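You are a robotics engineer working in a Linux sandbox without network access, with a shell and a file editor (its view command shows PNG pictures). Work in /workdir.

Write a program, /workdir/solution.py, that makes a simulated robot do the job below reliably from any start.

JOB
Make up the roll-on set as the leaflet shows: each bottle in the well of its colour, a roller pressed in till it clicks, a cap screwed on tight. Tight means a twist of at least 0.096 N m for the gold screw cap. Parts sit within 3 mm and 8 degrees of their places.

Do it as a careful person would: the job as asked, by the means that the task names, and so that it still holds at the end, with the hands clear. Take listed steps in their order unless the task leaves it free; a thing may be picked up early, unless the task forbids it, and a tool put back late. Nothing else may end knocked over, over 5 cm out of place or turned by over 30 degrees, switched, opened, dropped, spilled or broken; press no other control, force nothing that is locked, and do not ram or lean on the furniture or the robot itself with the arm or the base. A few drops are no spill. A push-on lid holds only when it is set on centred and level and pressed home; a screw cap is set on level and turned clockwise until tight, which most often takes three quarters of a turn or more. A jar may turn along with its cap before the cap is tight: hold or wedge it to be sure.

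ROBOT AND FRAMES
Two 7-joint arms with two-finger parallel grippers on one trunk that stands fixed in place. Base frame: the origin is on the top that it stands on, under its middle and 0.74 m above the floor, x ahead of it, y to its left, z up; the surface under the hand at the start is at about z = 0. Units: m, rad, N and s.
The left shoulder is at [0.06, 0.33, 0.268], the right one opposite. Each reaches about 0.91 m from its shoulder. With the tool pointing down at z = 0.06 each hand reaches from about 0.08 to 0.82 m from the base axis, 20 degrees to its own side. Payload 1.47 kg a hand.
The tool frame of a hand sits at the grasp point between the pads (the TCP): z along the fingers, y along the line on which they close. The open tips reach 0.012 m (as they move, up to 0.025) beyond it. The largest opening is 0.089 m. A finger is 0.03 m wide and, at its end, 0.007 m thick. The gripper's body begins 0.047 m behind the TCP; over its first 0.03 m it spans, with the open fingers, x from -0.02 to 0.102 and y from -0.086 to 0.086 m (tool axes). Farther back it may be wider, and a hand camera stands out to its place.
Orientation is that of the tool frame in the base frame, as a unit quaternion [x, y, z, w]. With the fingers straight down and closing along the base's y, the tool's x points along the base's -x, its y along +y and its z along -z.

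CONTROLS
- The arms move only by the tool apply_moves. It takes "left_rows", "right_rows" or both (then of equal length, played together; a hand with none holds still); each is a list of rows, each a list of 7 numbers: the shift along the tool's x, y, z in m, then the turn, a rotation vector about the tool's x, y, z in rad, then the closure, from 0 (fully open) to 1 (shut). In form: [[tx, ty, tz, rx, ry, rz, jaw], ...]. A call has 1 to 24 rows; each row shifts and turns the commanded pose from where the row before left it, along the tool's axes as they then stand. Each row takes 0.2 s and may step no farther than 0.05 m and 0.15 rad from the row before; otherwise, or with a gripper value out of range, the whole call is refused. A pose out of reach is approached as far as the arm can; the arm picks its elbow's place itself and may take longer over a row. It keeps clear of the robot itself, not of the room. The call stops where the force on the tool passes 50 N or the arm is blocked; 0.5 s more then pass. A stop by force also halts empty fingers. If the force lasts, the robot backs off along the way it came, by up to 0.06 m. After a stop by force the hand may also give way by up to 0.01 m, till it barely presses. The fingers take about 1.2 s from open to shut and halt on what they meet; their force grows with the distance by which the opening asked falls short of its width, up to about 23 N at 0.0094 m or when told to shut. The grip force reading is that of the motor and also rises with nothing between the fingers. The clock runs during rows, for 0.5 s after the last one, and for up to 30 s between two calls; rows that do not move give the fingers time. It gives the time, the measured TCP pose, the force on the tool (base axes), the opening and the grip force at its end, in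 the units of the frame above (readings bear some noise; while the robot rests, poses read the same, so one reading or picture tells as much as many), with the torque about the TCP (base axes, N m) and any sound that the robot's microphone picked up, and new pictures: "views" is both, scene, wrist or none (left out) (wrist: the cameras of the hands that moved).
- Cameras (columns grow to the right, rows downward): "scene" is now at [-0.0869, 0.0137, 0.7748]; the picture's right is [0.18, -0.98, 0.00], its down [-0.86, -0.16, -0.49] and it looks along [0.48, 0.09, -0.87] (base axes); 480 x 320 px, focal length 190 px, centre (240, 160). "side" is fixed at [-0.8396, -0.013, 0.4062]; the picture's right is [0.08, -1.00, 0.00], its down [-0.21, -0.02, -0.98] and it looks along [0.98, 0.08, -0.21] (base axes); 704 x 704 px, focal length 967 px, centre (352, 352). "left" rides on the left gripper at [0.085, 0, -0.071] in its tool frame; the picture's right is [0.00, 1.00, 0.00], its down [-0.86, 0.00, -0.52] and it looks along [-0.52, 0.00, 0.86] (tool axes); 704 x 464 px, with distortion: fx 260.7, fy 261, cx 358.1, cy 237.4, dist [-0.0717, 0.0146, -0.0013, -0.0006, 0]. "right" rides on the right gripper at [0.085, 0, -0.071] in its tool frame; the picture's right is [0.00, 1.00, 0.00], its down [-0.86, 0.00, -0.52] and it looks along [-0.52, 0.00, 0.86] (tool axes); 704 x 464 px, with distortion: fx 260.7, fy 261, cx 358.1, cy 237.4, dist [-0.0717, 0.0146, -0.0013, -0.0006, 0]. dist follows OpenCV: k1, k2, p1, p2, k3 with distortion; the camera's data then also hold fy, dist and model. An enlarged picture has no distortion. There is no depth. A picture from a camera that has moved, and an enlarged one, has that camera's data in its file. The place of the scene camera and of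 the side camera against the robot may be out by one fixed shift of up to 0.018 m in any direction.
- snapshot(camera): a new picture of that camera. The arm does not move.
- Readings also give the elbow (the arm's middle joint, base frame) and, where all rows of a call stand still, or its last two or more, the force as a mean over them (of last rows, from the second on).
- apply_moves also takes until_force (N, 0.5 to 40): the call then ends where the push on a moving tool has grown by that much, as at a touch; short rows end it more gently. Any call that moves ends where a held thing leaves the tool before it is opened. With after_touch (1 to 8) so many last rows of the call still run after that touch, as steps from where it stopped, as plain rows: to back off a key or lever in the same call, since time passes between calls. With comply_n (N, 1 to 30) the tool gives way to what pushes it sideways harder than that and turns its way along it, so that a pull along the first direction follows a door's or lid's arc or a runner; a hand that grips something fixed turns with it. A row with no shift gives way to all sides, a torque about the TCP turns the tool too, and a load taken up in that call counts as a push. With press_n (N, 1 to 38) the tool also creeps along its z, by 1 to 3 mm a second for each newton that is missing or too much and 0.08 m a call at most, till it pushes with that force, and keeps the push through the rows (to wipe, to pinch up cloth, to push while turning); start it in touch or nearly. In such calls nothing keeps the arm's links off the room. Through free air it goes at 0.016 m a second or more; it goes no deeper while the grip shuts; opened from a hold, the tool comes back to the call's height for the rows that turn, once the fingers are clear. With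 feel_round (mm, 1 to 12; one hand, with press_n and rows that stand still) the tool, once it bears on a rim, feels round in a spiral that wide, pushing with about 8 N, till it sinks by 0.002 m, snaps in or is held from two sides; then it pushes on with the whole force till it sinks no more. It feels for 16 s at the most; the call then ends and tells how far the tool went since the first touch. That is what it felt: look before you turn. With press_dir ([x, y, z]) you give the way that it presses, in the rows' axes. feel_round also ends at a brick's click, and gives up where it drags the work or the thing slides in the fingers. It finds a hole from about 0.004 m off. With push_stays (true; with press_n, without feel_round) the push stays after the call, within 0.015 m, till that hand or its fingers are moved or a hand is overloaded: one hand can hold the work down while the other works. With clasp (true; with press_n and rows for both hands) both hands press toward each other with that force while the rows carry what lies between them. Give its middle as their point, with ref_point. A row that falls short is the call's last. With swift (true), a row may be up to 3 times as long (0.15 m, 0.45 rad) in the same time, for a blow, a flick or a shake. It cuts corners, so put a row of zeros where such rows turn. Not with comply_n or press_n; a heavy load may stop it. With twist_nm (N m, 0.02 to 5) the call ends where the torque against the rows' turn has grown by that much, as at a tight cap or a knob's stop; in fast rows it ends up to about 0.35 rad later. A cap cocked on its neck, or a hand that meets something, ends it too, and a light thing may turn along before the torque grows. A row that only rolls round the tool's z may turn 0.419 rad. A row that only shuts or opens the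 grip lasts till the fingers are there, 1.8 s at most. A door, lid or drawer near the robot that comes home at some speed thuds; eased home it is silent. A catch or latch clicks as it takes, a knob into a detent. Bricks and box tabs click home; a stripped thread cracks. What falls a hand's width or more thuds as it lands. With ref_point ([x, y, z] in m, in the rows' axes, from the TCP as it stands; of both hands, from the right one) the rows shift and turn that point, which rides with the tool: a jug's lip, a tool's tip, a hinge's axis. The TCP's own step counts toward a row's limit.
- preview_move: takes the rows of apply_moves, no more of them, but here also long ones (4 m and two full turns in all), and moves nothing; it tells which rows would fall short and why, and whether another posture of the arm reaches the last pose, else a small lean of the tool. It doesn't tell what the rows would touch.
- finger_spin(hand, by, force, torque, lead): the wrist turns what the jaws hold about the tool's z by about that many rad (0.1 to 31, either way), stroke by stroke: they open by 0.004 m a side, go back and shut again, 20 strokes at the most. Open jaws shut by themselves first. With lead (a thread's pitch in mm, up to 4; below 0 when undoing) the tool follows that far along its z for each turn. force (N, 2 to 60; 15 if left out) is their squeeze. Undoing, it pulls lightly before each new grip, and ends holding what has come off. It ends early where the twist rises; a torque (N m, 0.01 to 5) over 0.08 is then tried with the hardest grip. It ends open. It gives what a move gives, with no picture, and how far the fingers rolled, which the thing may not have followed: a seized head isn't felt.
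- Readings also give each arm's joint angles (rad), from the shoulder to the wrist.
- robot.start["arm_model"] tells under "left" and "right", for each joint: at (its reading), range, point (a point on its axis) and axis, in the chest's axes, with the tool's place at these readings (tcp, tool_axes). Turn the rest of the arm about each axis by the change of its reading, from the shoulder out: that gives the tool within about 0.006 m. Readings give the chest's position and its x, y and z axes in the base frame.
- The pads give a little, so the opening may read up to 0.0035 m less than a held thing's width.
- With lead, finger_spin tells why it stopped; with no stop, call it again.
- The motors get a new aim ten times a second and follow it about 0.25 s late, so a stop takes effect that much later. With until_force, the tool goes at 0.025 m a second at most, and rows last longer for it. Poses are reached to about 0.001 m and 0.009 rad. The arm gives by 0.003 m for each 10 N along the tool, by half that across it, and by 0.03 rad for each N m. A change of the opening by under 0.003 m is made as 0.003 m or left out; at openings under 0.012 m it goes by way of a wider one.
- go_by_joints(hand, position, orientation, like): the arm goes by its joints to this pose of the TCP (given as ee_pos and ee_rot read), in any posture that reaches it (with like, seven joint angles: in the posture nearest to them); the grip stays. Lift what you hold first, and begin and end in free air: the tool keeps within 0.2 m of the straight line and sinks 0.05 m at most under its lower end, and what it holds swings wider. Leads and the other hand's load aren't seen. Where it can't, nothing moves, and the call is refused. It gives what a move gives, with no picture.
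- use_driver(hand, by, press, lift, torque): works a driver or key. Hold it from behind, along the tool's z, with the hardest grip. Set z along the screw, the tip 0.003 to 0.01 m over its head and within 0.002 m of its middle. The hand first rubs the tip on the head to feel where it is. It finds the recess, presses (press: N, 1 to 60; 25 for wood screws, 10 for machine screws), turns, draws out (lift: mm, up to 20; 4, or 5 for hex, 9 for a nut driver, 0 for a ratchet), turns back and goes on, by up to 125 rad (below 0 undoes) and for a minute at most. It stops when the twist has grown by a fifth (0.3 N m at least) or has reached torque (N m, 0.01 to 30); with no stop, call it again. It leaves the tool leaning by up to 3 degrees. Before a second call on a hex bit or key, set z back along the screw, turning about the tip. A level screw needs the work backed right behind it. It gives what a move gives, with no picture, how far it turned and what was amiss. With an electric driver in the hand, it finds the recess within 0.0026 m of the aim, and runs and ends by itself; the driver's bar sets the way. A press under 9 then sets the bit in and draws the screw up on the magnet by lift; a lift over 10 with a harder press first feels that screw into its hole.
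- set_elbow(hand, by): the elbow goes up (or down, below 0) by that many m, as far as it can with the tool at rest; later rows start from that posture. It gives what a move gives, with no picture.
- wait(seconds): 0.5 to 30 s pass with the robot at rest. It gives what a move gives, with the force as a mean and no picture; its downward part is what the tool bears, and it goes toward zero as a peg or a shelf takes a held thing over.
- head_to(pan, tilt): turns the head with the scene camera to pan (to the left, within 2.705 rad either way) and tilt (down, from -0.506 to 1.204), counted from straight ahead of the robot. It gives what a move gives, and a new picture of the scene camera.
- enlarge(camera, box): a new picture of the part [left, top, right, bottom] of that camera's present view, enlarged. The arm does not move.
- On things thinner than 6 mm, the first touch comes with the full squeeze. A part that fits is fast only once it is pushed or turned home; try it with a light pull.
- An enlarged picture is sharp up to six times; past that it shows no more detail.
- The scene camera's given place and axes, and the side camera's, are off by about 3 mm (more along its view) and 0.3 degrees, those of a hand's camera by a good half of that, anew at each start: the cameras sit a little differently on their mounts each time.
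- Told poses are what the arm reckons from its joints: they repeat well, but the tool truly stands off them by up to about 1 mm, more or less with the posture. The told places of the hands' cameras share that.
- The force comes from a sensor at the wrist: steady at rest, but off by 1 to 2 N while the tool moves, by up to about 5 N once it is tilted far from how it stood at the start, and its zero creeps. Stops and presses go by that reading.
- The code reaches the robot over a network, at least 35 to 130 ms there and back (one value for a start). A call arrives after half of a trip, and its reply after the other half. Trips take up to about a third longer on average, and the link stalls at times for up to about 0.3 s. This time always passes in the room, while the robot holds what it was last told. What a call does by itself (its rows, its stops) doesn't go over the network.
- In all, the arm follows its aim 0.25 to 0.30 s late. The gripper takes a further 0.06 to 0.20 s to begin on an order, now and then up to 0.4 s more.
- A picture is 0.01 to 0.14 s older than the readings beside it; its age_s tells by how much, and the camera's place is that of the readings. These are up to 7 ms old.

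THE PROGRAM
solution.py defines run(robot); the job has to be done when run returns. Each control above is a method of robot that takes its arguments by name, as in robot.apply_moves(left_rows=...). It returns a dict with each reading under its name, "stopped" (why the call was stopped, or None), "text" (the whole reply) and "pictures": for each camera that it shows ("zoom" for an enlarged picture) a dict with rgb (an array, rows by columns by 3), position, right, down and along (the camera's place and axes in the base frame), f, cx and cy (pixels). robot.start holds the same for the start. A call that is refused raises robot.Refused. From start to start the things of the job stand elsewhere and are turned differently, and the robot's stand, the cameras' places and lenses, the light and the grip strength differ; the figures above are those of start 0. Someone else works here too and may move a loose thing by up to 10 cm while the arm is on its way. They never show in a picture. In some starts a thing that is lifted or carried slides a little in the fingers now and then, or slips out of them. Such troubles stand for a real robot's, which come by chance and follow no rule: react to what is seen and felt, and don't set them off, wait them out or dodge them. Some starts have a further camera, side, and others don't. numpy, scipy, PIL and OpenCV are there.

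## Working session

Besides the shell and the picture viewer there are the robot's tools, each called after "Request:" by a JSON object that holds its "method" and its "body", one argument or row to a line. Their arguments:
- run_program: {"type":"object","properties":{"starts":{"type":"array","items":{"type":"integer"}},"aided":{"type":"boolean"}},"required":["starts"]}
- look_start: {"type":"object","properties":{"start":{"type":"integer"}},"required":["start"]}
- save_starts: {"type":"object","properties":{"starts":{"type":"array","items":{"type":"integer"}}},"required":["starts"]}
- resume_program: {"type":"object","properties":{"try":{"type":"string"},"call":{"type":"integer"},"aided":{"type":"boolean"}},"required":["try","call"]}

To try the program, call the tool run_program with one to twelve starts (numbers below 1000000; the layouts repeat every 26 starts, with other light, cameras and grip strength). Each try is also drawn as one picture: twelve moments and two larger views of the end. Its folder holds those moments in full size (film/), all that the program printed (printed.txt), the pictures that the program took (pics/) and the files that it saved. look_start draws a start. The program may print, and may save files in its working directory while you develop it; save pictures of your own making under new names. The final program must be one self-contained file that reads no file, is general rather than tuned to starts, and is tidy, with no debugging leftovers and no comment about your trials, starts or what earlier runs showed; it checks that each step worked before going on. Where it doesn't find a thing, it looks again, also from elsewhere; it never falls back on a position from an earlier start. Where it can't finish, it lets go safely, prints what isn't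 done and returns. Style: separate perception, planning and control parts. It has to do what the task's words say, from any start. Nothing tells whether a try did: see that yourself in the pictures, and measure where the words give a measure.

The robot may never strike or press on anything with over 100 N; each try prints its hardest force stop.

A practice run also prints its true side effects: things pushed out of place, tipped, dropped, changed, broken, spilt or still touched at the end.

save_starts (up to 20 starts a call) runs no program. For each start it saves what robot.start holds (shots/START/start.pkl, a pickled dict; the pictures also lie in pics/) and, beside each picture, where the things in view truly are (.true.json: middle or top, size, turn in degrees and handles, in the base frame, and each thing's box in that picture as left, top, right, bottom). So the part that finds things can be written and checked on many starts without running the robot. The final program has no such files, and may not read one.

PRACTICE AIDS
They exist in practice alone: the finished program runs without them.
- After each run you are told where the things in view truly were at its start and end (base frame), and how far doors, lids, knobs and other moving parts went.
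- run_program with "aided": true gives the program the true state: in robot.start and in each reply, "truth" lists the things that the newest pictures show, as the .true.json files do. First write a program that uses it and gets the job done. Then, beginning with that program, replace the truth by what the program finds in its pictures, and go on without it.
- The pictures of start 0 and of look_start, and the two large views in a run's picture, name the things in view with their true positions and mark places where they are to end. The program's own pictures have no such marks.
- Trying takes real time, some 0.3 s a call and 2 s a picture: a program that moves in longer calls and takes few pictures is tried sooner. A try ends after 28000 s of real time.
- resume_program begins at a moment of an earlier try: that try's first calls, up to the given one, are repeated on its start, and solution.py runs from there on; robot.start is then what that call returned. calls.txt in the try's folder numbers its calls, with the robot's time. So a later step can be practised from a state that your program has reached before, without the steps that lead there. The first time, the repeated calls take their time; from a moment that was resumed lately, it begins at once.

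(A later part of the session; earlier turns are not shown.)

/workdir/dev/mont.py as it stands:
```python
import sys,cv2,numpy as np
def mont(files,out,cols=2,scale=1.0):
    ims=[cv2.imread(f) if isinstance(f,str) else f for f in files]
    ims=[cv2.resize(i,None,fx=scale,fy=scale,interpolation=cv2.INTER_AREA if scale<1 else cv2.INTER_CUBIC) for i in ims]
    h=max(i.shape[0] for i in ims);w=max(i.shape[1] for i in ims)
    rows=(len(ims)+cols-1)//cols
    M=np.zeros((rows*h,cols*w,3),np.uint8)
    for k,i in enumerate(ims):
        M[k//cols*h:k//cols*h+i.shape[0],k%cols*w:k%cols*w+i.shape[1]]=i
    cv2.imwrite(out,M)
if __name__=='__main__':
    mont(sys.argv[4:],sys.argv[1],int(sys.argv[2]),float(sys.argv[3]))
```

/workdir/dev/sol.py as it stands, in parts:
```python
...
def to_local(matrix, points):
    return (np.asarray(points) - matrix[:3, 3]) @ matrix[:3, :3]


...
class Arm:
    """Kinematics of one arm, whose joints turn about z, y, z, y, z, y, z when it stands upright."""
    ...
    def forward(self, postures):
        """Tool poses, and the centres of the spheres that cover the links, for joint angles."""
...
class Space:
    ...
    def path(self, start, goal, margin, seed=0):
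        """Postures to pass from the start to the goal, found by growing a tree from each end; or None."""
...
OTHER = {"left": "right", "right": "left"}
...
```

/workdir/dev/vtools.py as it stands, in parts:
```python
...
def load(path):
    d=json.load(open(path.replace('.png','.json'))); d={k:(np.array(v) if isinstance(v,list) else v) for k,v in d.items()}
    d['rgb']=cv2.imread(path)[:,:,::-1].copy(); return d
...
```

```bash
cd /workdir && grep -l -i "blocked" runs/*/printed.txt runs/*/events.txt 2>/dev/null | head -30; grep -h -i "blocked" runs/*/events.txt runs/*/printed.txt 2>/dev/null | cut -c1-200 | head -30; cat dev/t49.py; cat dev/t50.py; sed -n 855,945p runs/061_start1029/calls.txt | tr '\n' ';'
```

```text
runs/024_start0/printed.txt
runs/025_start0/printed.txt
runs/034_start1/printed.txt
runs/034_start4/printed.txt
runs/061_start1029/printed.txt
runs/034_start1/events.txt
runs/034_start4/events.txt
#701 t1232 r2127   go_by_joints: stopped (right hand): the arm was blocked (forearm on something outside); the commanded pose is now the measured one 
#701 t1232 r2127 SETBACK the right arm was stopped: stopped (right hand): the arm was blocked (forearm on something outside); the commanded pose is now the measured one ['attempt', 'screw_cap', 'fetch
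#734 t1287 r2207   go_by_joints: stopped (right hand): the arm was blocked (forearm on something outside); the commanded pose is now the measured one 
#734 t1287 r2207 SETBACK the right arm was stopped: stopped (right hand): the arm was blocked (forearm on something outside); the commanded pose is now the measured one ['attempt', 'screw_cap', 'fetch
#768 t1341 r2284   go_by_joints: stopped (right hand): the arm was blocked (forearm on something outside); the commanded pose is now the measured one 
#768 t1341 r2284 SETBACK the right arm was stopped: stopped (right hand): the arm was blocked (forearm on something outside); the commanded pose is now the measured one ['attempt', 'screw_cap', 'fetch
#773 t1347 r2290   apply_moves: stopped in row 3 (right hand): the arm was blocked (forearm on something outside); the commanded pose is now the measured one 
#800 t1397 r2357   go_by_joints: stopped (right hand): the arm was blocked (forearm on something outside); the commanded pose is now the measured one 
#800 t1397 r2357 SETBACK the right arm was stopped: stopped (right hand): the arm was blocked (forearm on something outside); the commanded pose is now the measured one ['attempt', 'screw_cap', 'fetch
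#1164 t2068 r3376   go_by_joints: stopped (right hand): the arm was blocked (forearm on something outside); the commanded pose is now the measured one 
#1164 t2068 r3376 SETBACK the right arm was stopped: stopped (right hand): the arm was blocked (forearm on something outside); the commanded pose is now the measured one ['attempt', 'screw_cap', 'fetc
#1558 t2328 r4346   go_by_joints: stopped (right hand): the arm was blocked (forearm on something outside); the commanded pose is now the measured one 
#1558 t2328 r4346 SETBACK the right arm was stopped: stopped (right hand): the arm was blocked (forearm on something outside); the commanded pose is now the measured one ['attempt', 'lay_down', 'bring
#1559 t2337 r4368   go_by_joints: stopped (right hand): the arm was blocked (forearm on something outside); the commanded pose is now the measured one 
#1559 t2337 r4368 SETBACK the right arm was stopped: stopped (right hand): the arm was blocked (forearm on something outside); the commanded pose is now the measured one ['attempt', 'lay_down', 'bring
#1560 t2345 r4387   go_by_joints: stopped (right hand): the arm was blocked (forearm on something outside); the commanded pose is now the measured one 
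#1560 t2345 r4387 SETBACK the right arm was stopped: stopped (right hand): the arm was blocked (forearm on something outside); the commanded pose is now the measured one ['attempt', 'lay_down', 'bring
#1565 t2352 r4404   go_by_joints: stopped (right hand): the arm was blocked; the commanded pose is now the measured one 
#1565 t2352 r4404 SETBACK the right arm was stopped: stopped (right hand): the arm was blocked; the commanded pose is now the measured one ['attempt', 'second_survey', 'survey', 'visit', 'bring', 'tra
#1568 t2354 r4412   go_by_joints: stopped (right hand): the arm was blocked (forearm on something outside); the commanded pose is now the measured one 
#1568 t2354 r4412 SETBACK the right arm was stopped: stopped (right hand): the arm was blocked (forearm on something outside); the commanded pose is now the measured one ['attempt', 'screw_cap', 'fetc
#1572 t2367 r4438   go_by_joints: stopped (right hand): the arm was blocked (forearm on something outside); the commanded pose is now the measured one 
#1572 t2367 r4438 SETBACK the right arm was stopped: stopped (right hand): the arm was blocked (forearm on something outside); the commanded pose is now the measured one ['attempt', 'lay_down', 'bring
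#1574 t2373 r4454   go_by_joints: stopped (right hand): the arm was blocked (forearm on something outside); the commanded pose is now the measured one 
#1574 t2373 r4454 SETBACK the right arm was stopped: stopped (right hand): the arm was blocked (forearm on something outside); the commanded pose is now the measured one ['attempt', 'lay_down', 'bring
  #254 go_by_joints: stopped (right hand): the arm was blocked (forearm on something outside); the commanded pose is now the measured one 
<run_path>.Trouble: the right arm was stopped: stopped (right hand): the arm was blocked (forearm on something outside); the commanded pose is now the measured one
  #254 go_by_joints: stopped (right hand): the arm was blocked (forearm on something outside); the commanded pose is now the measured one 
the right arm was stopped: stopped (right hand): the arm was blocked (forearm on something outside); the commanded pose is now the measured one
#701 Setback: the right arm was stopped: stopped (right hand): the arm was blocked (forearm on something outside); the commanded pose is now the measured one
from data import *
import os
d='/workdir/runs/'+sys.argv[1]; B=pose((0.339,0.134,0),turn(Z,45*DEG))
for f in sorted(glob.glob(d+'/pics/*_left.png')+glob.glob(d+'/pics/*_right.png'),key=lambda f:int(os.path.basename(f).split('_')[0])):
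    v=view(f)
    try: v.white=white_of(v,B)
    except Exception: continue
    if v.pose[:3,2]@B[:3,1]<0: continue
    L=find_leaflet([v],B)
    print(os.path.basename(f),L and (to_world(L.pose,(0,-0.0965,0)).round(3),round(np.arctan2(L.pose[1,0],L.pose[0,0])/DEG-180,1)))
from data import *
class Fake:
    class Refused(Exception): pass
    def __init__(s,start): s.start=start; s.state=dict(start); s.moves=[]; s.arms={x:Arm(start['arm_model'][x],np.array(start['chest position'])) for x in OTHER}
    def put(s,side,q):
        s.moves.append((side,np.array(s.state[side+'_joint angles']),q)); T=s.arms[side].tool(q)
        s.state.update({side+'_joint angles':q,side+'_ee_pos':T[:3,3],side+'_ee_rot':Rotation.from_matrix(T[:3,:3]).as_quat(),'stopped':None}); return dict(s.state)
    def go_by_joints(s,hand,position,like,orientation): return s.put(hand,np.array(like))
    def apply_moves(s,**k):
        side='left' if 'left_rows' in k else 'right'; q=np.array(s.state[side+'_joint angles']); T=s.arms[side].tool(q)
        for r in k[side+'_rows']: T=T@pose(r[:3],turn(np.array(r[3:6]),1))
        return s.put(side,s.arms[side].follow(q,T))
def trial(n,verbose=False,drop=0):
    st=pickle.load(open(f'/workdir/shots/{n}/start.pkl','rb'))
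    things={}
    for f in glob.glob(f'/workdir/shots/{n}/pics/*.true.json'):
        t=json.load(open(f)); things.update({x['name']:x for x in (t['things'] if isinstance(t,dict) else t)})
    B,L=true_frames(list(things.values())); leaf=Body('l',LEAFLET,L)
    R=Fake(st); job=Job(R); S=job.surveyor
    if hasattr(job.arms,'rise'):
        for h in job.hands.values(): job.arms.rise(h)
    hand=job.hands['left']; _,q=job.surveyor.planner.reach('left',[(pose((0.3,0.18,0.34),frame(-Z,-X)),0)],hand.posture,back=0); job.arms.bring(hand,q)
    job.scene.board=B; job.scene.wells=dict(zip(OIL_COLOURS,WELL_OFFSETS))
    for hand in job.hands.values():
        for station in sorted(S.STATIONS, key=lambda station: (-station[2], station[0] * hand.arm.shoulder[1] < 0)):
            if S.visit(*station,hands=[hand]): break
    out=[]
    for side,a,b in R.moves:
        Q=np.linspace(a,b,60); T,links=R.arms[side].forward(Q); sp=hand_spheres(FULL_OPENING)
        gh=gaps_to([leaf],placed(T,sp),sp[:,3],0.2); gl=gaps_to([leaf],links,Arm.CORNER_RADII,0.2)
        out.append(min(gh.min(),gl.min()))
        if verbose: print(side,a.round(2),b.round(2),'hand',gh.min().round(3),'links',gl.min().round(3),T[gh.argmin(),:3,3])
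    print(n,'z',st['left_ee_pos'][2],st['right_ee_pos'][2],'gap mm',(np.array(out)*1e3).round())
if __name__=='__main__':
    for n in sys.argv[1:]: trial(n,len(sys.argv)==2)
855 1327.5 s apply_moves;856 1328.7 s apply_moves;857 1329.5 s apply_moves;858 1388.3 s finger_spin;859 1389.7 s apply_moves;860 1390.5 s apply_moves;861 1391.3 s apply_moves;862 1392.5 s apply_moves;863 1393.8 s apply_moves;864 1402.5 s apply_moves;865 1420.3 s apply_moves;866 1447.0 s apply_moves;867 1454.1 s go_by_joints;868 1456.2 s go_by_joints;869 1458.8 s go_by_joints;870 1461.5 s go_by_joints;871 1463.2 s go_by_joints;872 1464.5 s go_by_joints;873 1466.3 s go_by_joints;874 1467.9 s go_by_joints;875 1470.6 s go_by_joints;876 1473.2 s go_by_joints;877 1475.3 s go_by_joints;878 1477.3 s go_by_joints;879 1500.8 s apply_moves;880 1503.2 s go_by_joints;881 1503.2 s enlarge;882 1504.3 s apply_moves;883 1506.5 s apply_moves;884 1511.9 s apply_moves;885 1513.3 s apply_moves;886 1514.8 s apply_moves;887 1518.5 s go_by_joints;888 1518.5 s snapshot;889 1520.5 s go_by_joints;890 1522.3 s go_by_joints;891 1522.4 s snapshot;892 1522.6 s enlarge;893 1526.7 s go_by_joints;894 1526.8 s snapshot;895 1530.8 s go_by_joints;896 1530.9 s snapshot;897 1531.1 s enlarge;898 1540.2 s apply_moves;899 1550.7 s go_by_joints;900 1567.8 s apply_moves;901 1590.0 s apply_moves;902 1608.5 s apply_moves;903 1625.0 s apply_moves;904 1650.9 s apply_moves;905 1659.5 s wait;906 1660.5 s apply_moves;907 1662.1 s wait;908 1663.3 s apply_moves;909 1667.5 s go_by_joints;910 1667.5 s snapshot;911 1670.2 s go_by_joints;912 1670.3 s snapshot;913 1672.3 s go_by_joints;914 1672.4 s snapshot;915 1673.3 s go_by_joints;916 1673.4 s snapshot;917 1673.5 s enlarge;918 1673.6 s enlarge;919 1673.7 s enlarge;920 1677.9 s go_by_joints;921 1677.9 s snapshot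;922 1682.0 s go_by_joints;923 1682.1 s snapshot;924 1682.3 s enlarge;925 1701.2 s apply_moves;926 1702.8 s go_by_joints;927 1702.8 s enlarge;928 1703.9 s apply_moves;929 1706.5 s apply_moves;930 1710.1 s apply_moves;931 1711.5 s apply_moves;932 1713.2 s apply_moves;933 1717.3 s go_by_joints;934 1717.4 s snapshot;935 1720.6 s go_by_joints;936 1722.6 s go_by_joints;937 1722.7 s snapshot;938 1722.8 s enlarge;939 1727.0 s go_by_joints;940 1727.1 s snapshot;941 1731.1 s go_by_joints;942 1731.2 s snapshot;943 1731.3 s enlarge;944 1735.6 s apply_moves;945 1737.3 s go_by_joints;
```

```bash
cd /workdir && cat dev/data.py; for r in 034_start1 034_start4; do grep -n -B2 "blocked" runs/$r/trace.txt | cut -c1-280 | head -24; echo; done; ls -d runs/*/trace.txt | wc -l; ls runs/062_start1029/*.pkl | tr '\n' ' '
```

```text
import sys,glob,json,pickle; sys.path.insert(0,'/workdir/dev')
from sol import *
from vtools import load
from mont import mont
np.set_printoptions(precision=4,suppress=True,linewidth=200)
def folder(n): return [f for f in sorted(glob.glob(f'/workdir/runs/0*_start{n}')) if f.split('/')[-1][:3] in ('009','010','011')][0]
def survey(n):
    d=folder(n); L=pickle.load(open(d+'/log.pkl','rb'))
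    files=[f for f in sorted(glob.glob(d+'/pics/*.png')) if '/000_' not in f]
    assert len(files)==len(L['log']),(len(files),len(L['log']))
    return L['things'],[dict(kind=e[0],side=e[1],file=f,thing=e[3] if len(e)>3 else None) for f,e in zip(files,L['log'])]
def view(f,cam=None): return View(load(f),cam or Camera())
def true_frames(things):
    stand=[t for t in things if 'stand' in t['name']][0]; leaf=[t for t in things if 'leaflet' in t['name']][0]
    B=pose(np.array(stand['centre'])*(1,1,0),turn(Z,45*DEG))
    LR=turn(Z,(leaf['yaw']+180)*DEG); L=pose(np.array(leaf['centre'])*(1,1,0)+LR@(0,0.0965,0),LR)
    return B,L
def bgr(v): return v.rgb[:,:,::-1].copy()

def overlay(v,items,im=None,col=(0,255,0),s=1):
    im=cv2.resize(bgr(v),None,fx=s,fy=s,interpolation=cv2.INTER_CUBIC) if im is None else im
    for solid,at in items:
        p,px,n=outline(v,solid,at,140)
        for q in px[v.shows(px)]: cv2.circle(im,tuple(((q+0.5)*s*16-8).astype(int)),10,col,-1,cv2.LINE_AA,4)
    return im
PAINT={'red':(0,0,255),'green':(0,255,0),'blue':(255,0,0),'purple':(255,0,255),'gold':(0,255,255),'pale':(255,255,255),'black':(90,90,0)}
def painted(v):
    im=bgr(v)//3
    for c in ('pale','black','gold','red','green','blue','purple'): im[v.mask(c)>0]=PAINT[c]
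    return im
451-699 1225.5 go_by_joints left {'position': [0.31, -0.126, 0.197], 'like': [0.904, 0.056, 0.168, 2.138, -0.019, 0.727, 0.521]} -> [0.3108, -0.1266, 0.1971] [0.834, 0.056, 0.237, 2.138, -0.024, 0.724, 0.524] [-0.4, 0.1, 0.1] 0.0435 
452-700 1228.9 go_by_joints left {'position': [0.356, 0.278, 0.33], 'like': [-0.331, -0.664, 0.354, 2.287, 0.216, 1.489, 2.902]} -> [0.3552, 0.2779, 0.3299] [-0.326, -0.665, 0.349, 2.288, 0.216, 1.489, 2.899] [-0.5, -0.2, 0.2] 0.0435 
453:701 1231.6 go_by_joints right {'position': [0.209, -0.2, 0.11], 'like': [1.589, -0.899, -0.694, 2.952, -0.736, 1.287, -1.982]} -> [0.222, -0.2033, 0.1203] [1.442, -0.831, -0.59, 2.922, -0.642, 1.248, -2.087] [-0.9, 0.3, -0.1] 0.0375 stopped (right hand): the arm was blocked (
--
470-732 1280.8 go_by_joints left {'position': [0.307, 0.025, 0.187], 'like': [0.602, -0.18, 0.273, 2.342, 0.062, 1.02, 0.689]} -> [0.3074, 0.0245, 0.1874] [0.607, -0.176, 0.271, 2.337, 0.058, 1.025, 0.693] [-0.4, -0.3, 0.0] 0.0435 
471-733 1284.0 go_by_joints left {'position': [0.356, 0.278, 0.33], 'like': [-0.331, -0.664, 0.354, 2.287, 0.216, 1.489, 2.902]} -> [0.3554, 0.2769, 0.3305] [-0.34, -0.665, 0.361, 2.285, 0.223, 1.494, 2.899] [-0.4, 0.1, 0.1] 0.0435 
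472:734 1286.8 go_by_joints right {'position': [0.209, -0.199, 0.11], 'like': [1.59, -0.896, -0.692, 2.952, -0.733, 1.285, -1.982]} -> [0.2198, -0.203, 0.1194] [1.443, -0.829, -0.579, 2.927, -0.639, 1.246, -2.087] [-0.7, 0.2, -0.2] 0.0375 stopped (right hand): the arm was blocked
--
488-766 1335.8 go_by_joints left {'position': [0.2, 0.002, 0.095], 'like': [1.151, 0.137, -0.058, 2.265, 0.145, 1.139, 0.469]} -> [0.2001, 0.0028, 0.0947] [1.023, 0.136, 0.072, 2.267, 0.127, 1.138, 0.483] [-0.2, -0.2, 0.3] 0.0435 
489-767 1339.3 go_by_joints left {'position': [0.356, 0.278, 0.33], 'like': [-0.331, -0.664, 0.354, 2.287, 0.216, 1.489, 2.902]} -> [0.3559, 0.2783, 0.3303] [-0.347, -0.667, 0.365, 2.285, 0.22, 1.492, 2.896] [-0.4, -0.3, -0.1] 0.0435 
490:768 1341.2 go_by_joints right {'position': [0.209, -0.199, 0.11], 'like': [1.592, -0.897, -0.694, 2.951, -0.735, 1.286, -1.982]} -> [0.221, -0.2026, 0.1204] [1.499, -0.85, -0.637, 2.913, -0.672, 1.276, -2.058] [-0.7, 0.4, -0.2] 0.0375 stopped (right hand): the arm was blocked
491-770 1343.9 apply_moves left {'left_rows': [0.0, 0.0, 0.0, 0.0, 0.0, 0.0, 1, 0.38]} -> [0.356, 0.2782, 0.3301] [-0.347, -0.665, 0.365, 2.285, 0.22, 1.492, 2.896] [-0.5, -0.2, 0.0] 0.0555 
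492-772 1346.4 apply_moves right {'right_rows': [0.0, 0.0, 0.0, 0.0, 0.0, 0.0, 1, 0.44]} -> [0.2212, -0.2027, 0.1208] [1.497, -0.85, -0.637, 2.913, -0.67, 1.278, -2.058] [-0.7, 0.2, -0.2] 0.0495 
493:773 1347.4 apply_moves right {'right_rows': [0.0, 0.0, -0.06, 0.0, 0.0, 0.0, 3, 0.44]} -> [0.2228, -0.1981, 0.1452] [1.497, -0.871, -0.578, 2.861, -0.614, 1.349, -2.061] [1.2, 2.2, 2.2] 0.0495 stopped in row 3 (right hand): the arm was blocked (forearm on something outside); 
--
506-798 1392.3 go_by_joints left {'position': [0.214, -0.028, 0.091], 'like': [0.839, 0.133, 0.4, 2.294, -0.229, 0.976, 1.959]} -> [0.2144, -0.0273, 0.091] [0.93, 0.124, 0.304, 2.299, -0.211, 0.97, 1.944] [-0.2, -0.4, 0.1] 0.0435 
507-799 1394.5 go_by_joints left {'position': [0.356, 0.278, 0.33], 'like': [-0.331, -0.664, 0.354, 2.287, 0.216, 1.489, 2.902]} -> [0.3555, 0.2785, 0.3301] [-0.347, -0.668, 0.363, 2.288, 0.222, 1.491, 2.892] [-0.1, -0.5, -0.5] 0.0435 
508:800 1397.3 go_by_joints right {'position': [0.209, -0.2, 0.11], 'like': [1.591, -0.9, -0.697, 2.952, -0.737, 1.289, -1.982]} -> [0.2218, -0.203, 0.1216] [1.436, -0.831, -0.578, 2.92, -0.635, 1.25, -2.091] [-0.9, 0.4, -0.3] 0.0375 stopped (right hand): the arm was blocked (for
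--
728-1158 2059.1 go_by_joints right {'position': [0.269, -0.009, 0.32], 'like': [0.841, -0.328, 0.129, 2.106, 0.042, 1.361, 1.738]} -> [0.2696, -0.0092, 0.32] [0.764, -0.328, 0.194, 2.101, 0.061, 1.367, 1.717] [-0.5, 0.3, -0.3] 0.0504 
729-1163 2061.9 apply_moves right {'right_rows': [0.0, 0.0, 0.0, 0.0, 0.0, 0.0, 1, 0.57]} -> [0.2695, -0.0091, 0.32] [0.764, -0.328, 0.194, 2.101, 0.061, 1.367, 1.716] [-0.6, 0.3, -0.3] 0.0384 
730:1164 2067.5 go_by_joints right {'position': [0.223, -0.216, 0.16], 'like': [1.304, -1.236, -0.643, 2.943, -0.614, 1.397, -1.542]} -> [0.2233, -0.2173, 0.1586] [1.223, -1.185, -0.583, 2.955, -0.557, 1.347, -1.604] [-0.5, 0.2, -0.4] 0.0384 stopped (right hand): the arm was bloc

942-1556 2325.2 go_by_joints right {'position': [0.314, -0.064, 0.556], 'like': [1.126, -1.097, -0.274, 2.597, 2.133, 0.308, 2.327]} -> [0.3142, -0.0641, 0.555] [1.115, -1.096, -0.267, 2.599, 2.126, 0.309, 2.342] [-1.8, 0.5, 0.6] 0.0253 
943-1557 2326.8 go_by_joints right {'position': [0.305, -0.091, 0.438], 'like': [1.168, -1.174, -0.342, 2.641, 2.854, -0.132, 2.51]} -> [0.3051, -0.091, 0.4376] [1.169, -1.175, -0.347, 2.641, 2.864, -0.131, 2.496] [-1.6, 0.7, 0.5] 0.0253 
944:1558 2328.1 go_by_joints right {'position': [0.21, -0.225, 0.12], 'like': [1.559, -0.436, -0.727, 2.701, 2.749, -0.811, 1.938]} -> [0.2922, -0.0845, 0.3087] [1.33, -1.059, -0.552, 2.704, 2.793, -0.278, 2.395] [-1.3, 0.6, 0.2] 0.0253 stopped (right hand): the arm was blocked (
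945:1559 2337.1 go_by_joints right {'position': [0.385, -0.065, 0.445], 'like': [1.255, -0.96, -0.502, 2.6, 2.041, 0.164, 1.071]} -> [0.2962, -0.079, 0.311] [1.361, -1.019, -0.548, 2.669, 2.763, -0.291, 2.367] [-1.6, 0.9, 1.0] 0.0253 stopped (right hand): the arm was blocked (for
946:1560 2345.1 go_by_joints right {'position': [0.386, -0.056, 0.448], 'like': [1.278, -0.93, -0.499, 2.573, 2.018, 0.154, 1.05]} -> [0.2889, -0.0717, 0.3098] [1.34, -0.997, -0.501, 2.681, 2.787, -0.269, 2.381] [-1.5, 1.0, 0.8] 0.0253 stopped (right hand): the arm was blocked (f
947-1561 2349.1 go_by_joints left {'position': [0.449, 0.309, 0.32], 'like': [0.26, -0.309, -0.175, 2.086, -0.054, 1.36, 2.462]} -> [0.4485, 0.3083, 0.3199] [0.225, -0.307, -0.145, 2.087, -0.045, 1.36, 2.454] [0.2, -0.9, 1.1] 0.0634 
948-1563 2350.2 go_by_joints left {'position': [0.45, 0.308, 0.32], 'like': [0.276, -0.305, -0.187, 2.082, -0.057, 1.36, 2.462]} -> [0.45, 0.3074, 0.3201] [0.227, -0.302, -0.143, 2.082, -0.044, 1.36, 2.456] [0.3, -0.4, 0.8] 0.0634 
949:1565 2351.6 go_by_joints right {'position': [0.345, 0.003, 0.444], 'like': [1.354, -0.825, -0.406, 2.533, 2.081, 0.138, 1.52]} -> [0.3133, -0.0647, 0.33] [1.426, -0.942, -0.532, 2.583, 2.656, -0.304, 2.274] [-1.9, 0.7, 0.9] 0.0253 stopped (right hand): the arm was blocked; th
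950-1566 2352.5 go_by_joints left {'position': [0.45, 0.308, 0.32], 'like': [0.276, -0.305, -0.187, 2.082, -0.057, 1.36, 2.462]} -> [0.4501, 0.3077, 0.3199] [0.225, -0.302, -0.143, 2.082, -0.045, 1.36, 2.456] [0.4, -0.5, 0.7] 0.0634 
951:1568 2354.4 go_by_joints right {'position': [0.353, 0.016, 0.465], 'like': [1.419, -0.784, -0.429, 2.459, 1.983, 0.112, 1.44]} -> [0.3063, -0.0583, 0.3285] [1.405, -0.918, -0.487, 2.592, 2.672, -0.29, 2.285] [-1.4, 0.5, 0.9] 0.0253 stopped (right hand): the arm was blocked (f
952-1570 2357.2 apply_moves left {'left_rows': [0.0, 0.0, 0.0, 0.0, 0.0, 0.0, 1, 0.15]} -> [0.4501, 0.3073, 0.3198] [0.225, -0.302, -0.143, 2.082, -0.044, 1.36, 2.456] [0.2, -0.5, 0.6] 0.0752 
953:1572 2366.7 go_by_joints right {'position': [0.379, -0.028, 0.464], 'like': [1.311, -0.856, -0.455, 2.516, 1.95, 0.155, 0.988]} -> [0.3094, -0.0504, 0.336] [1.443, -0.88, -0.485, 2.545, 2.642, -0.316, 2.258] [-1.6, 1.0, 0.7] 0.0253 stopped (right hand): the arm was blocked (f
954-1573 2370.4 go_by_joints right {'position': [0.318, 0.002, 0.402], 'like': [1.494, -0.879, -0.427, 2.586, 2.053, -0.04, 2.178]} -> [0.319, 0.0022, 0.4018] [1.506, -0.881, -0.438, 2.581, 2.059, -0.044, 2.164] [-1.4, 0.8, 0.4] 0.0253 
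955:1574 2372.6 go_by_joints right {'position': [0.235, 0.057, 0.441], 'like': [1.545, -0.878, -0.368, 2.626, 1.464, 0.236, 2.098]} -> [0.3205, 0.0041, 0.4081] [1.508, -0.883, -0.417, 2.599, 1.871, -0.052, 2.314] [-1.6, 1.1, 0.7] 0.0253 stopped (right hand): the arm was blocked (

104
runs/062_start1029/ckpt_134.pkl runs/062_start1029/ckpt_169.pkl runs/062_start1029/ckpt_208.pkl runs/062_start1029/ckpt_251.pkl runs/062_start1029/ckpt_314.pkl runs/062_start1029/ckpt_350.pkl runs/062_start1029/ckpt_389.pkl runs/062_start1029/ckpt_425.pkl runs/062_start1029/ckpt_54.pkl runs/062_start1029/ckpt_674.pkl runs/062_start1029/ckpt_732.pkl runs/062_start1029/ckpt_768.pkl runs/062_start1029/ckpt_810.pkl runs/062_start1029/ckpt_850.pkl runs/062_start1029/held.pkl 
```

```bash
cd /workdir/dev && cat > t51.py <<'E'
from data import *
import re,os,ast
rows=[]
for f in sorted(glob.glob('/workdir/runs/0[4-6]*/trace.txt')):
    d=os.path.dirname(f); ck=sorted(glob.glob(d+'/ckpt_*.pkl'))
    if not ck: continue
    st=pickle.load(open(ck[0],'rb')); s=st['start']
    if 'arm_model' not in s: continue
    arms={x:Arm(s['arm_model'][x],np.array(s['chest position'])) for x in OTHER}; B=st['board']
    q={}; op={}; t0=None
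    for l in open(f):
        m=re.match(r'(\d+) ([\d.]+) (\w+) (\w+) (\{.*\}) -> (\[.*?\]) (\[.*?\]) (\[.*?\]) ([\d.e-]+) ?(.*)',l)
        if not m: continue
        n,t,name,side,a,p,qq,F,o,stop=m.groups(); t=float(t); qq=np.array(eval(qq))
        if name=='go_by_joints' and side in q:
            like=np.array(eval(a)['like']); 
            L=arms[side].forward(np.vstack([np.linspace(q[side],like,12),qq]))[1]
            v=to_local(B,L.reshape(-1,3)).reshape(13,10,3)[:,2:,1]-Arm.CORNER_RADII[2:]+0.345
            rows.append((os.path.basename(d),int(n),side,t-t0,np.abs(like-q[side]).max(),np.abs(like-qq).max(),v[:12].min(),v[12].min(),op[side],q[side],like,qq,stop))
        q[side]=qq; op[side]=op.get(side); 
        if name=='apply_moves': op[side]=eval(a)[side+'_rows'][-1]>0.99 and float(o)>0.005
        t0=t
pickle.dump(rows,open('legs.pkl','wb'))
print(len(rows),len({r[0] for r in rows}))
for loaded in (True,False):
    R=[r for r in rows if bool(r[8])==loaded]; dev=np.array([r[5] for r in R])
    print('loaded',loaded,len(R),'dev pct',np.percentile(dev,[50,90,99,99.9,100]).round(2))
    for r in sorted(R,key=lambda r:-r[5])[:14]: print('  ',r[0],r[1],r[2],'dt %.1f step %.2f dev %.2f wall plan %.0f end %.0f'%(r[3],r[4],r[5],r[6]*1e3,r[7]*1e3),r[9].round(2),r[10].round(2),r[11].round(2),r[12][:30])
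R=[r for r in rows if r[2]=='right']; g=np.array([r[6] for r in R])
print('right legs',len(R),'within 20/30/40/60/80 mm',[(g<x).sum() for x in (.02,.03,.04,.06,.08)],'loaded',[sum(r[6]<x and bool(r[8]) for r in R) for x in (.02,.03,.04,.06,.08)])
E
python3 t51.py
```

```text
9022 46
loaded True 4116 dev pct [0.02 0.09 0.25 0.56 0.7 ]
   055_start175 300 right dt 1.6 step 0.76 dev 0.70 wall plan 224 end 243 [ 1.36  0.28  0.    2.48  0.53 -0.46 -1.83] [ 1.15  0.2   0.12  2.43  0.4  -0.12 -1.07] [ 1.51  0.24 -0.14  2.38  0.86 -0.18 -1.77] stopped (right hand): the held
   062_start1025 134 right dt 1.6 step 0.63 dev 0.61 wall plan 141 end 145 [ 0.91  0.02  0.09  2.31 -0.61  0.47 -1.7 ] [ 1.54 -0.02 -0.49  2.34 -0.87  0.27 -1.85] [ 0.93 -0.02  0.12  2.34 -0.85  0.26 -1.86] 
   053_start175 104 left dt 1.5 step 0.57 dev 0.56 wall plan 436 end 440 [-0.14 -0.01  0.1   2.49  0.52  1.11  0.09] [ 0.4   0.02 -0.48  2.49  0.68  1.24  0.54] [-0.15  0.02  0.08  2.49  0.67  1.23  0.55] 
   053_start175 105 left dt 1.4 step 0.56 dev 0.56 wall plan 439 end 440 [-0.15  0.02  0.08  2.49  0.67  1.23  0.55] [ 0.4   0.02 -0.48  2.49  0.68  1.24  0.54] [-0.15  0.02  0.08  2.49  0.67  1.23  0.55] 
   053_start175 106 left dt 1.5 step 0.56 dev 0.56 wall plan 439 end 440 [-0.15  0.02  0.08  2.49  0.67  1.23  0.55] [ 0.4   0.02 -0.48  2.49  0.68  1.24  0.54] [-0.15  0.02  0.08  2.49  0.67  1.23  0.55] 
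   055_start175 188 left dt 1.4 step 0.57 dev 0.56 wall plan 436 end 440 [-0.14 -0.    0.1   2.49  0.52  1.11  0.09] [ 0.4   0.02 -0.48  2.49  0.68  1.24  0.54] [-0.15  0.02  0.08  2.49  0.67  1.23  0.55] 
   055_start175 189 left dt 1.5 step 0.56 dev 0.56 wall plan 439 end 439 [-0.15  0.02  0.08  2.49  0.67  1.23  0.55] [ 0.4   0.02 -0.48  2.49  0.68  1.24  0.54] [-0.15  0.02  0.08  2.49  0.67  1.23  0.55] 
   055_start175 190 left dt 1.4 step 0.56 dev 0.56 wall plan 439 end 439 [-0.15  0.02  0.08  2.49  0.67  1.23  0.55] [ 0.4   0.02 -0.48  2.49  0.68  1.24  0.54] [-0.15  0.02  0.08  2.49  0.67  1.23  0.55] 
   047_start78 409 right dt 1.6 step 1.06 dev 0.55 wall plan 167 end 162 [ 0.93  0.22  0.41  2.33  0.24 -0.03  1.84] [ 1.03  0.48  0.24  2.24  0.3  -0.84  2.9 ] [ 0.83  0.33  0.44  2.26  0.18 -0.29  2.44] stopped (right hand): the held
   051_start125 446 left dt 0.9 step 0.53 dev 0.53 wall plan 194 end 194 [ 0.61  0.02 -0.01  2.21  0.24  0.92 -1.58] [ 0.4  -0.1   0.13  2.2   0.25  0.98 -1.05] [ 0.61  0.02 -0.01  2.21  0.24  0.92 -1.58] stopped (left hand): the held 
   055_start175 187 left dt 1.4 step 0.46 dev 0.42 wall plan 430 end 436 [-0.13 -0.04  0.11  2.5   0.36  0.98 -0.36] [ 0.28 -0.01 -0.32  2.5   0.52  1.11  0.1 ] [-0.14 -0.    0.1   2.49  0.52  1.11  0.09] 
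   053_start175 103 left dt 1.3 step 0.46 dev 0.42 wall plan 430 end 436 [-0.13 -0.03  0.11  2.5   0.37  0.98 -0.37] [ 0.28 -0.01 -0.32  2.5   0.52  1.11  0.09] [-0.14 -0.01  0.1   2.49  0.52  1.11  0.09] 
   053_start134 792 left dt 1.4 step 0.53 dev 0.41 wall plan 204 end 247 [ 0.28 -0.03  0.04  2.05 -0.3   0.68  0.21] [-0.24  0.    0.34  1.92 -0.42  0.6   0.22] [ 0.16  0.   -0.07  1.92 -0.42  0.6   0.22] 
   062_start1025 133 right dt 1.2 step 0.42 dev 0.40 wall plan 142 end 144 [ 0.89  0.07  0.06  2.26 -0.34  0.67 -1.54] [ 1.31  0.02 -0.31  2.3  -0.59  0.47 -1.7 ] [ 0.91  0.02  0.09  2.31 -0.61  0.47 -1.7 ] 
loaded False 4906 dev pct [0.02 0.08 0.23 0.38 2.55]
   062_start1029 459 left dt 5.5 step 1.25 dev 2.55 wall plan 368 end 692 [ 0.66 -0.25 -0.02  2.6  -0.12  1.62  0.9 ] [ 1.29 -1.41  0.2   2.36 -0.4   1.03  2.15] [ 1.91 -0.75  0.3   1.91  2.14 -1.46 -0.4 ] 
   062_start1029 489 left dt 2.5 step 1.03 dev 1.77 wall plan 629 end 531 [ 2.88  0.01  1.8   2.3  -1.7   1.46 -0.92] [ 2.65 -0.82  0.77  2.57 -1.64  1.7  -0.84] [ 1.28  0.68  2.54  2.66 -2.48  2.64 -1.31] 
   062_start1029 449 left dt 3.5 step 1.62 dev 1.34 wall plan 253 end 568 [ 0.65 -0.03 -0.25  1.8  -0.    1.36 -0.38] [ 1.35 -1.65 -0.9   2.3  -0.96  0.97  0.3 ] [ 0.7  -0.89 -0.81  2.37  0.38  0.68 -0.65] 
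   062_start1029 452 left dt 1.9 step 0.39 dev 0.63 wall plan 402 end 493 [ 1.04 -0.69 -0.46  2.26 -0.2   1.35 -1.21] [ 1.35 -1.08 -0.85  2.    0.12  1.2  -1.27] [ 0.72 -0.59 -0.72  1.94  0.74  1.47 -1.75] 
   051_start113 145 right dt 2.6 step 1.06 dev 0.54 wall plan 20 end 69 [ 1.02 -0.66 -0.35  2.29 -0.21  1.49 -2.91] [ 1.2  -1.07 -0.38  2.51  0.28  0.42 -2.47] [ 0.85 -0.97 -0.18  2.47  0.82  0.58 -2.85] 
   054_start175 163 left dt 5.0 step 2.99 dev 0.37 wall plan 254 end 254 [ 0.18 -0.17 -0.04  1.96 -0.01  1.35  2.5 ] [ 0.66  0.05 -0.38  1.72  0.02  1.37 -0.5 ] [ 0.31  0.05 -0.01  1.72  0.    1.38 -0.49] 
   053_start149 31 left dt 5.0 step 2.99 dev 0.36 wall plan 253 end 253 [ 0.13 -0.18  0.    1.97  0.    1.35  2.49] [ 0.76  0.05 -0.48  1.73  0.02  1.37 -0.5 ] [ 0.41  0.04 -0.11  1.73  0.01  1.37 -0.49] 
   053_start138 149 left dt 5.2 step 2.88 dev 0.36 wall plan 253 end 252 [-0.19 -0.3   0.36  2.06  0.11  1.36  2.5 ] [ 0.77 -0.03 -0.37  1.81 -0.01  1.36 -0.38] [ 0.42 -0.03 -0.02  1.81  0.    1.36 -0.39] 
   053_start175 1131 left dt 4.6 step 3.00 dev 0.35 wall plan 253 end 253 [ 0.18 -0.17 -0.04  1.96 -0.    1.35  2.5 ] [ 0.65  0.05 -0.36  1.72  0.02  1.37 -0.5 ] [ 0.31  0.05 -0.01  1.72  0.    1.37 -0.48] 
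   053_start149 316 left dt 4.4 step 2.99 dev 0.34 wall plan 254 end 254 [ 0.13 -0.18  0.    1.97  0.    1.35  2.49] [ 0.78  0.05 -0.49  1.73  0.02  1.37 -0.5 ] [ 0.44  0.04 -0.15  1.73  0.    1.37 -0.49] 
   053_start175 1562 left dt 4.8 step 3.00 dev 0.34 wall plan 253 end 253 [ 0.18 -0.18 -0.04  1.96 -0.01  1.35  2.5 ] [ 0.64  0.05 -0.35  1.72  0.02  1.37 -0.5 ] [ 0.31  0.04 -0.01  1.72  0.    1.37 -0.49] 
   055_start175 94 left dt 5.6 step 2.99 dev 0.34 wall plan 253 end 253 [ 0.19 -0.17 -0.05  1.96 -0.01  1.35  2.49] [ 0.65  0.05 -0.36  1.72  0.02  1.37 -0.5 ] [ 0.32  0.05 -0.02  1.72  0.    1.37 -0.49] 
   053_start175 1250 left dt 4.5 step 3.00 dev 0.33 wall plan 253 end 254 [ 0.21 -0.17 -0.06  1.96 -0.01  1.36  2.5 ] [ 0.65  0.05 -0.36  1.72  0.02  1.37 -0.5 ] [ 0.33  0.04 -0.04  1.72  0.    1.37 -0.49] 
   053_start175 1283 left dt 4.7 step 2.99 dev 0.32 wall plan 253 end 254 [ 0.19 -0.18 -0.06  1.96 -0.01  1.35  2.5 ] [ 0.64  0.05 -0.35  1.72  0.02  1.37 -0.5 ] [ 0.32  0.04 -0.03  1.73  0.    1.37 -0.48] 
right legs 4660 within 20/30/40/60/80 mm [np.int64(8), np.int64(32), np.int64(62), np.int64(156), np.int64(1116)] loaded [np.int64(5), np.int64(14), np.int64(30), np.int64(53), np.int64(119)]
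```

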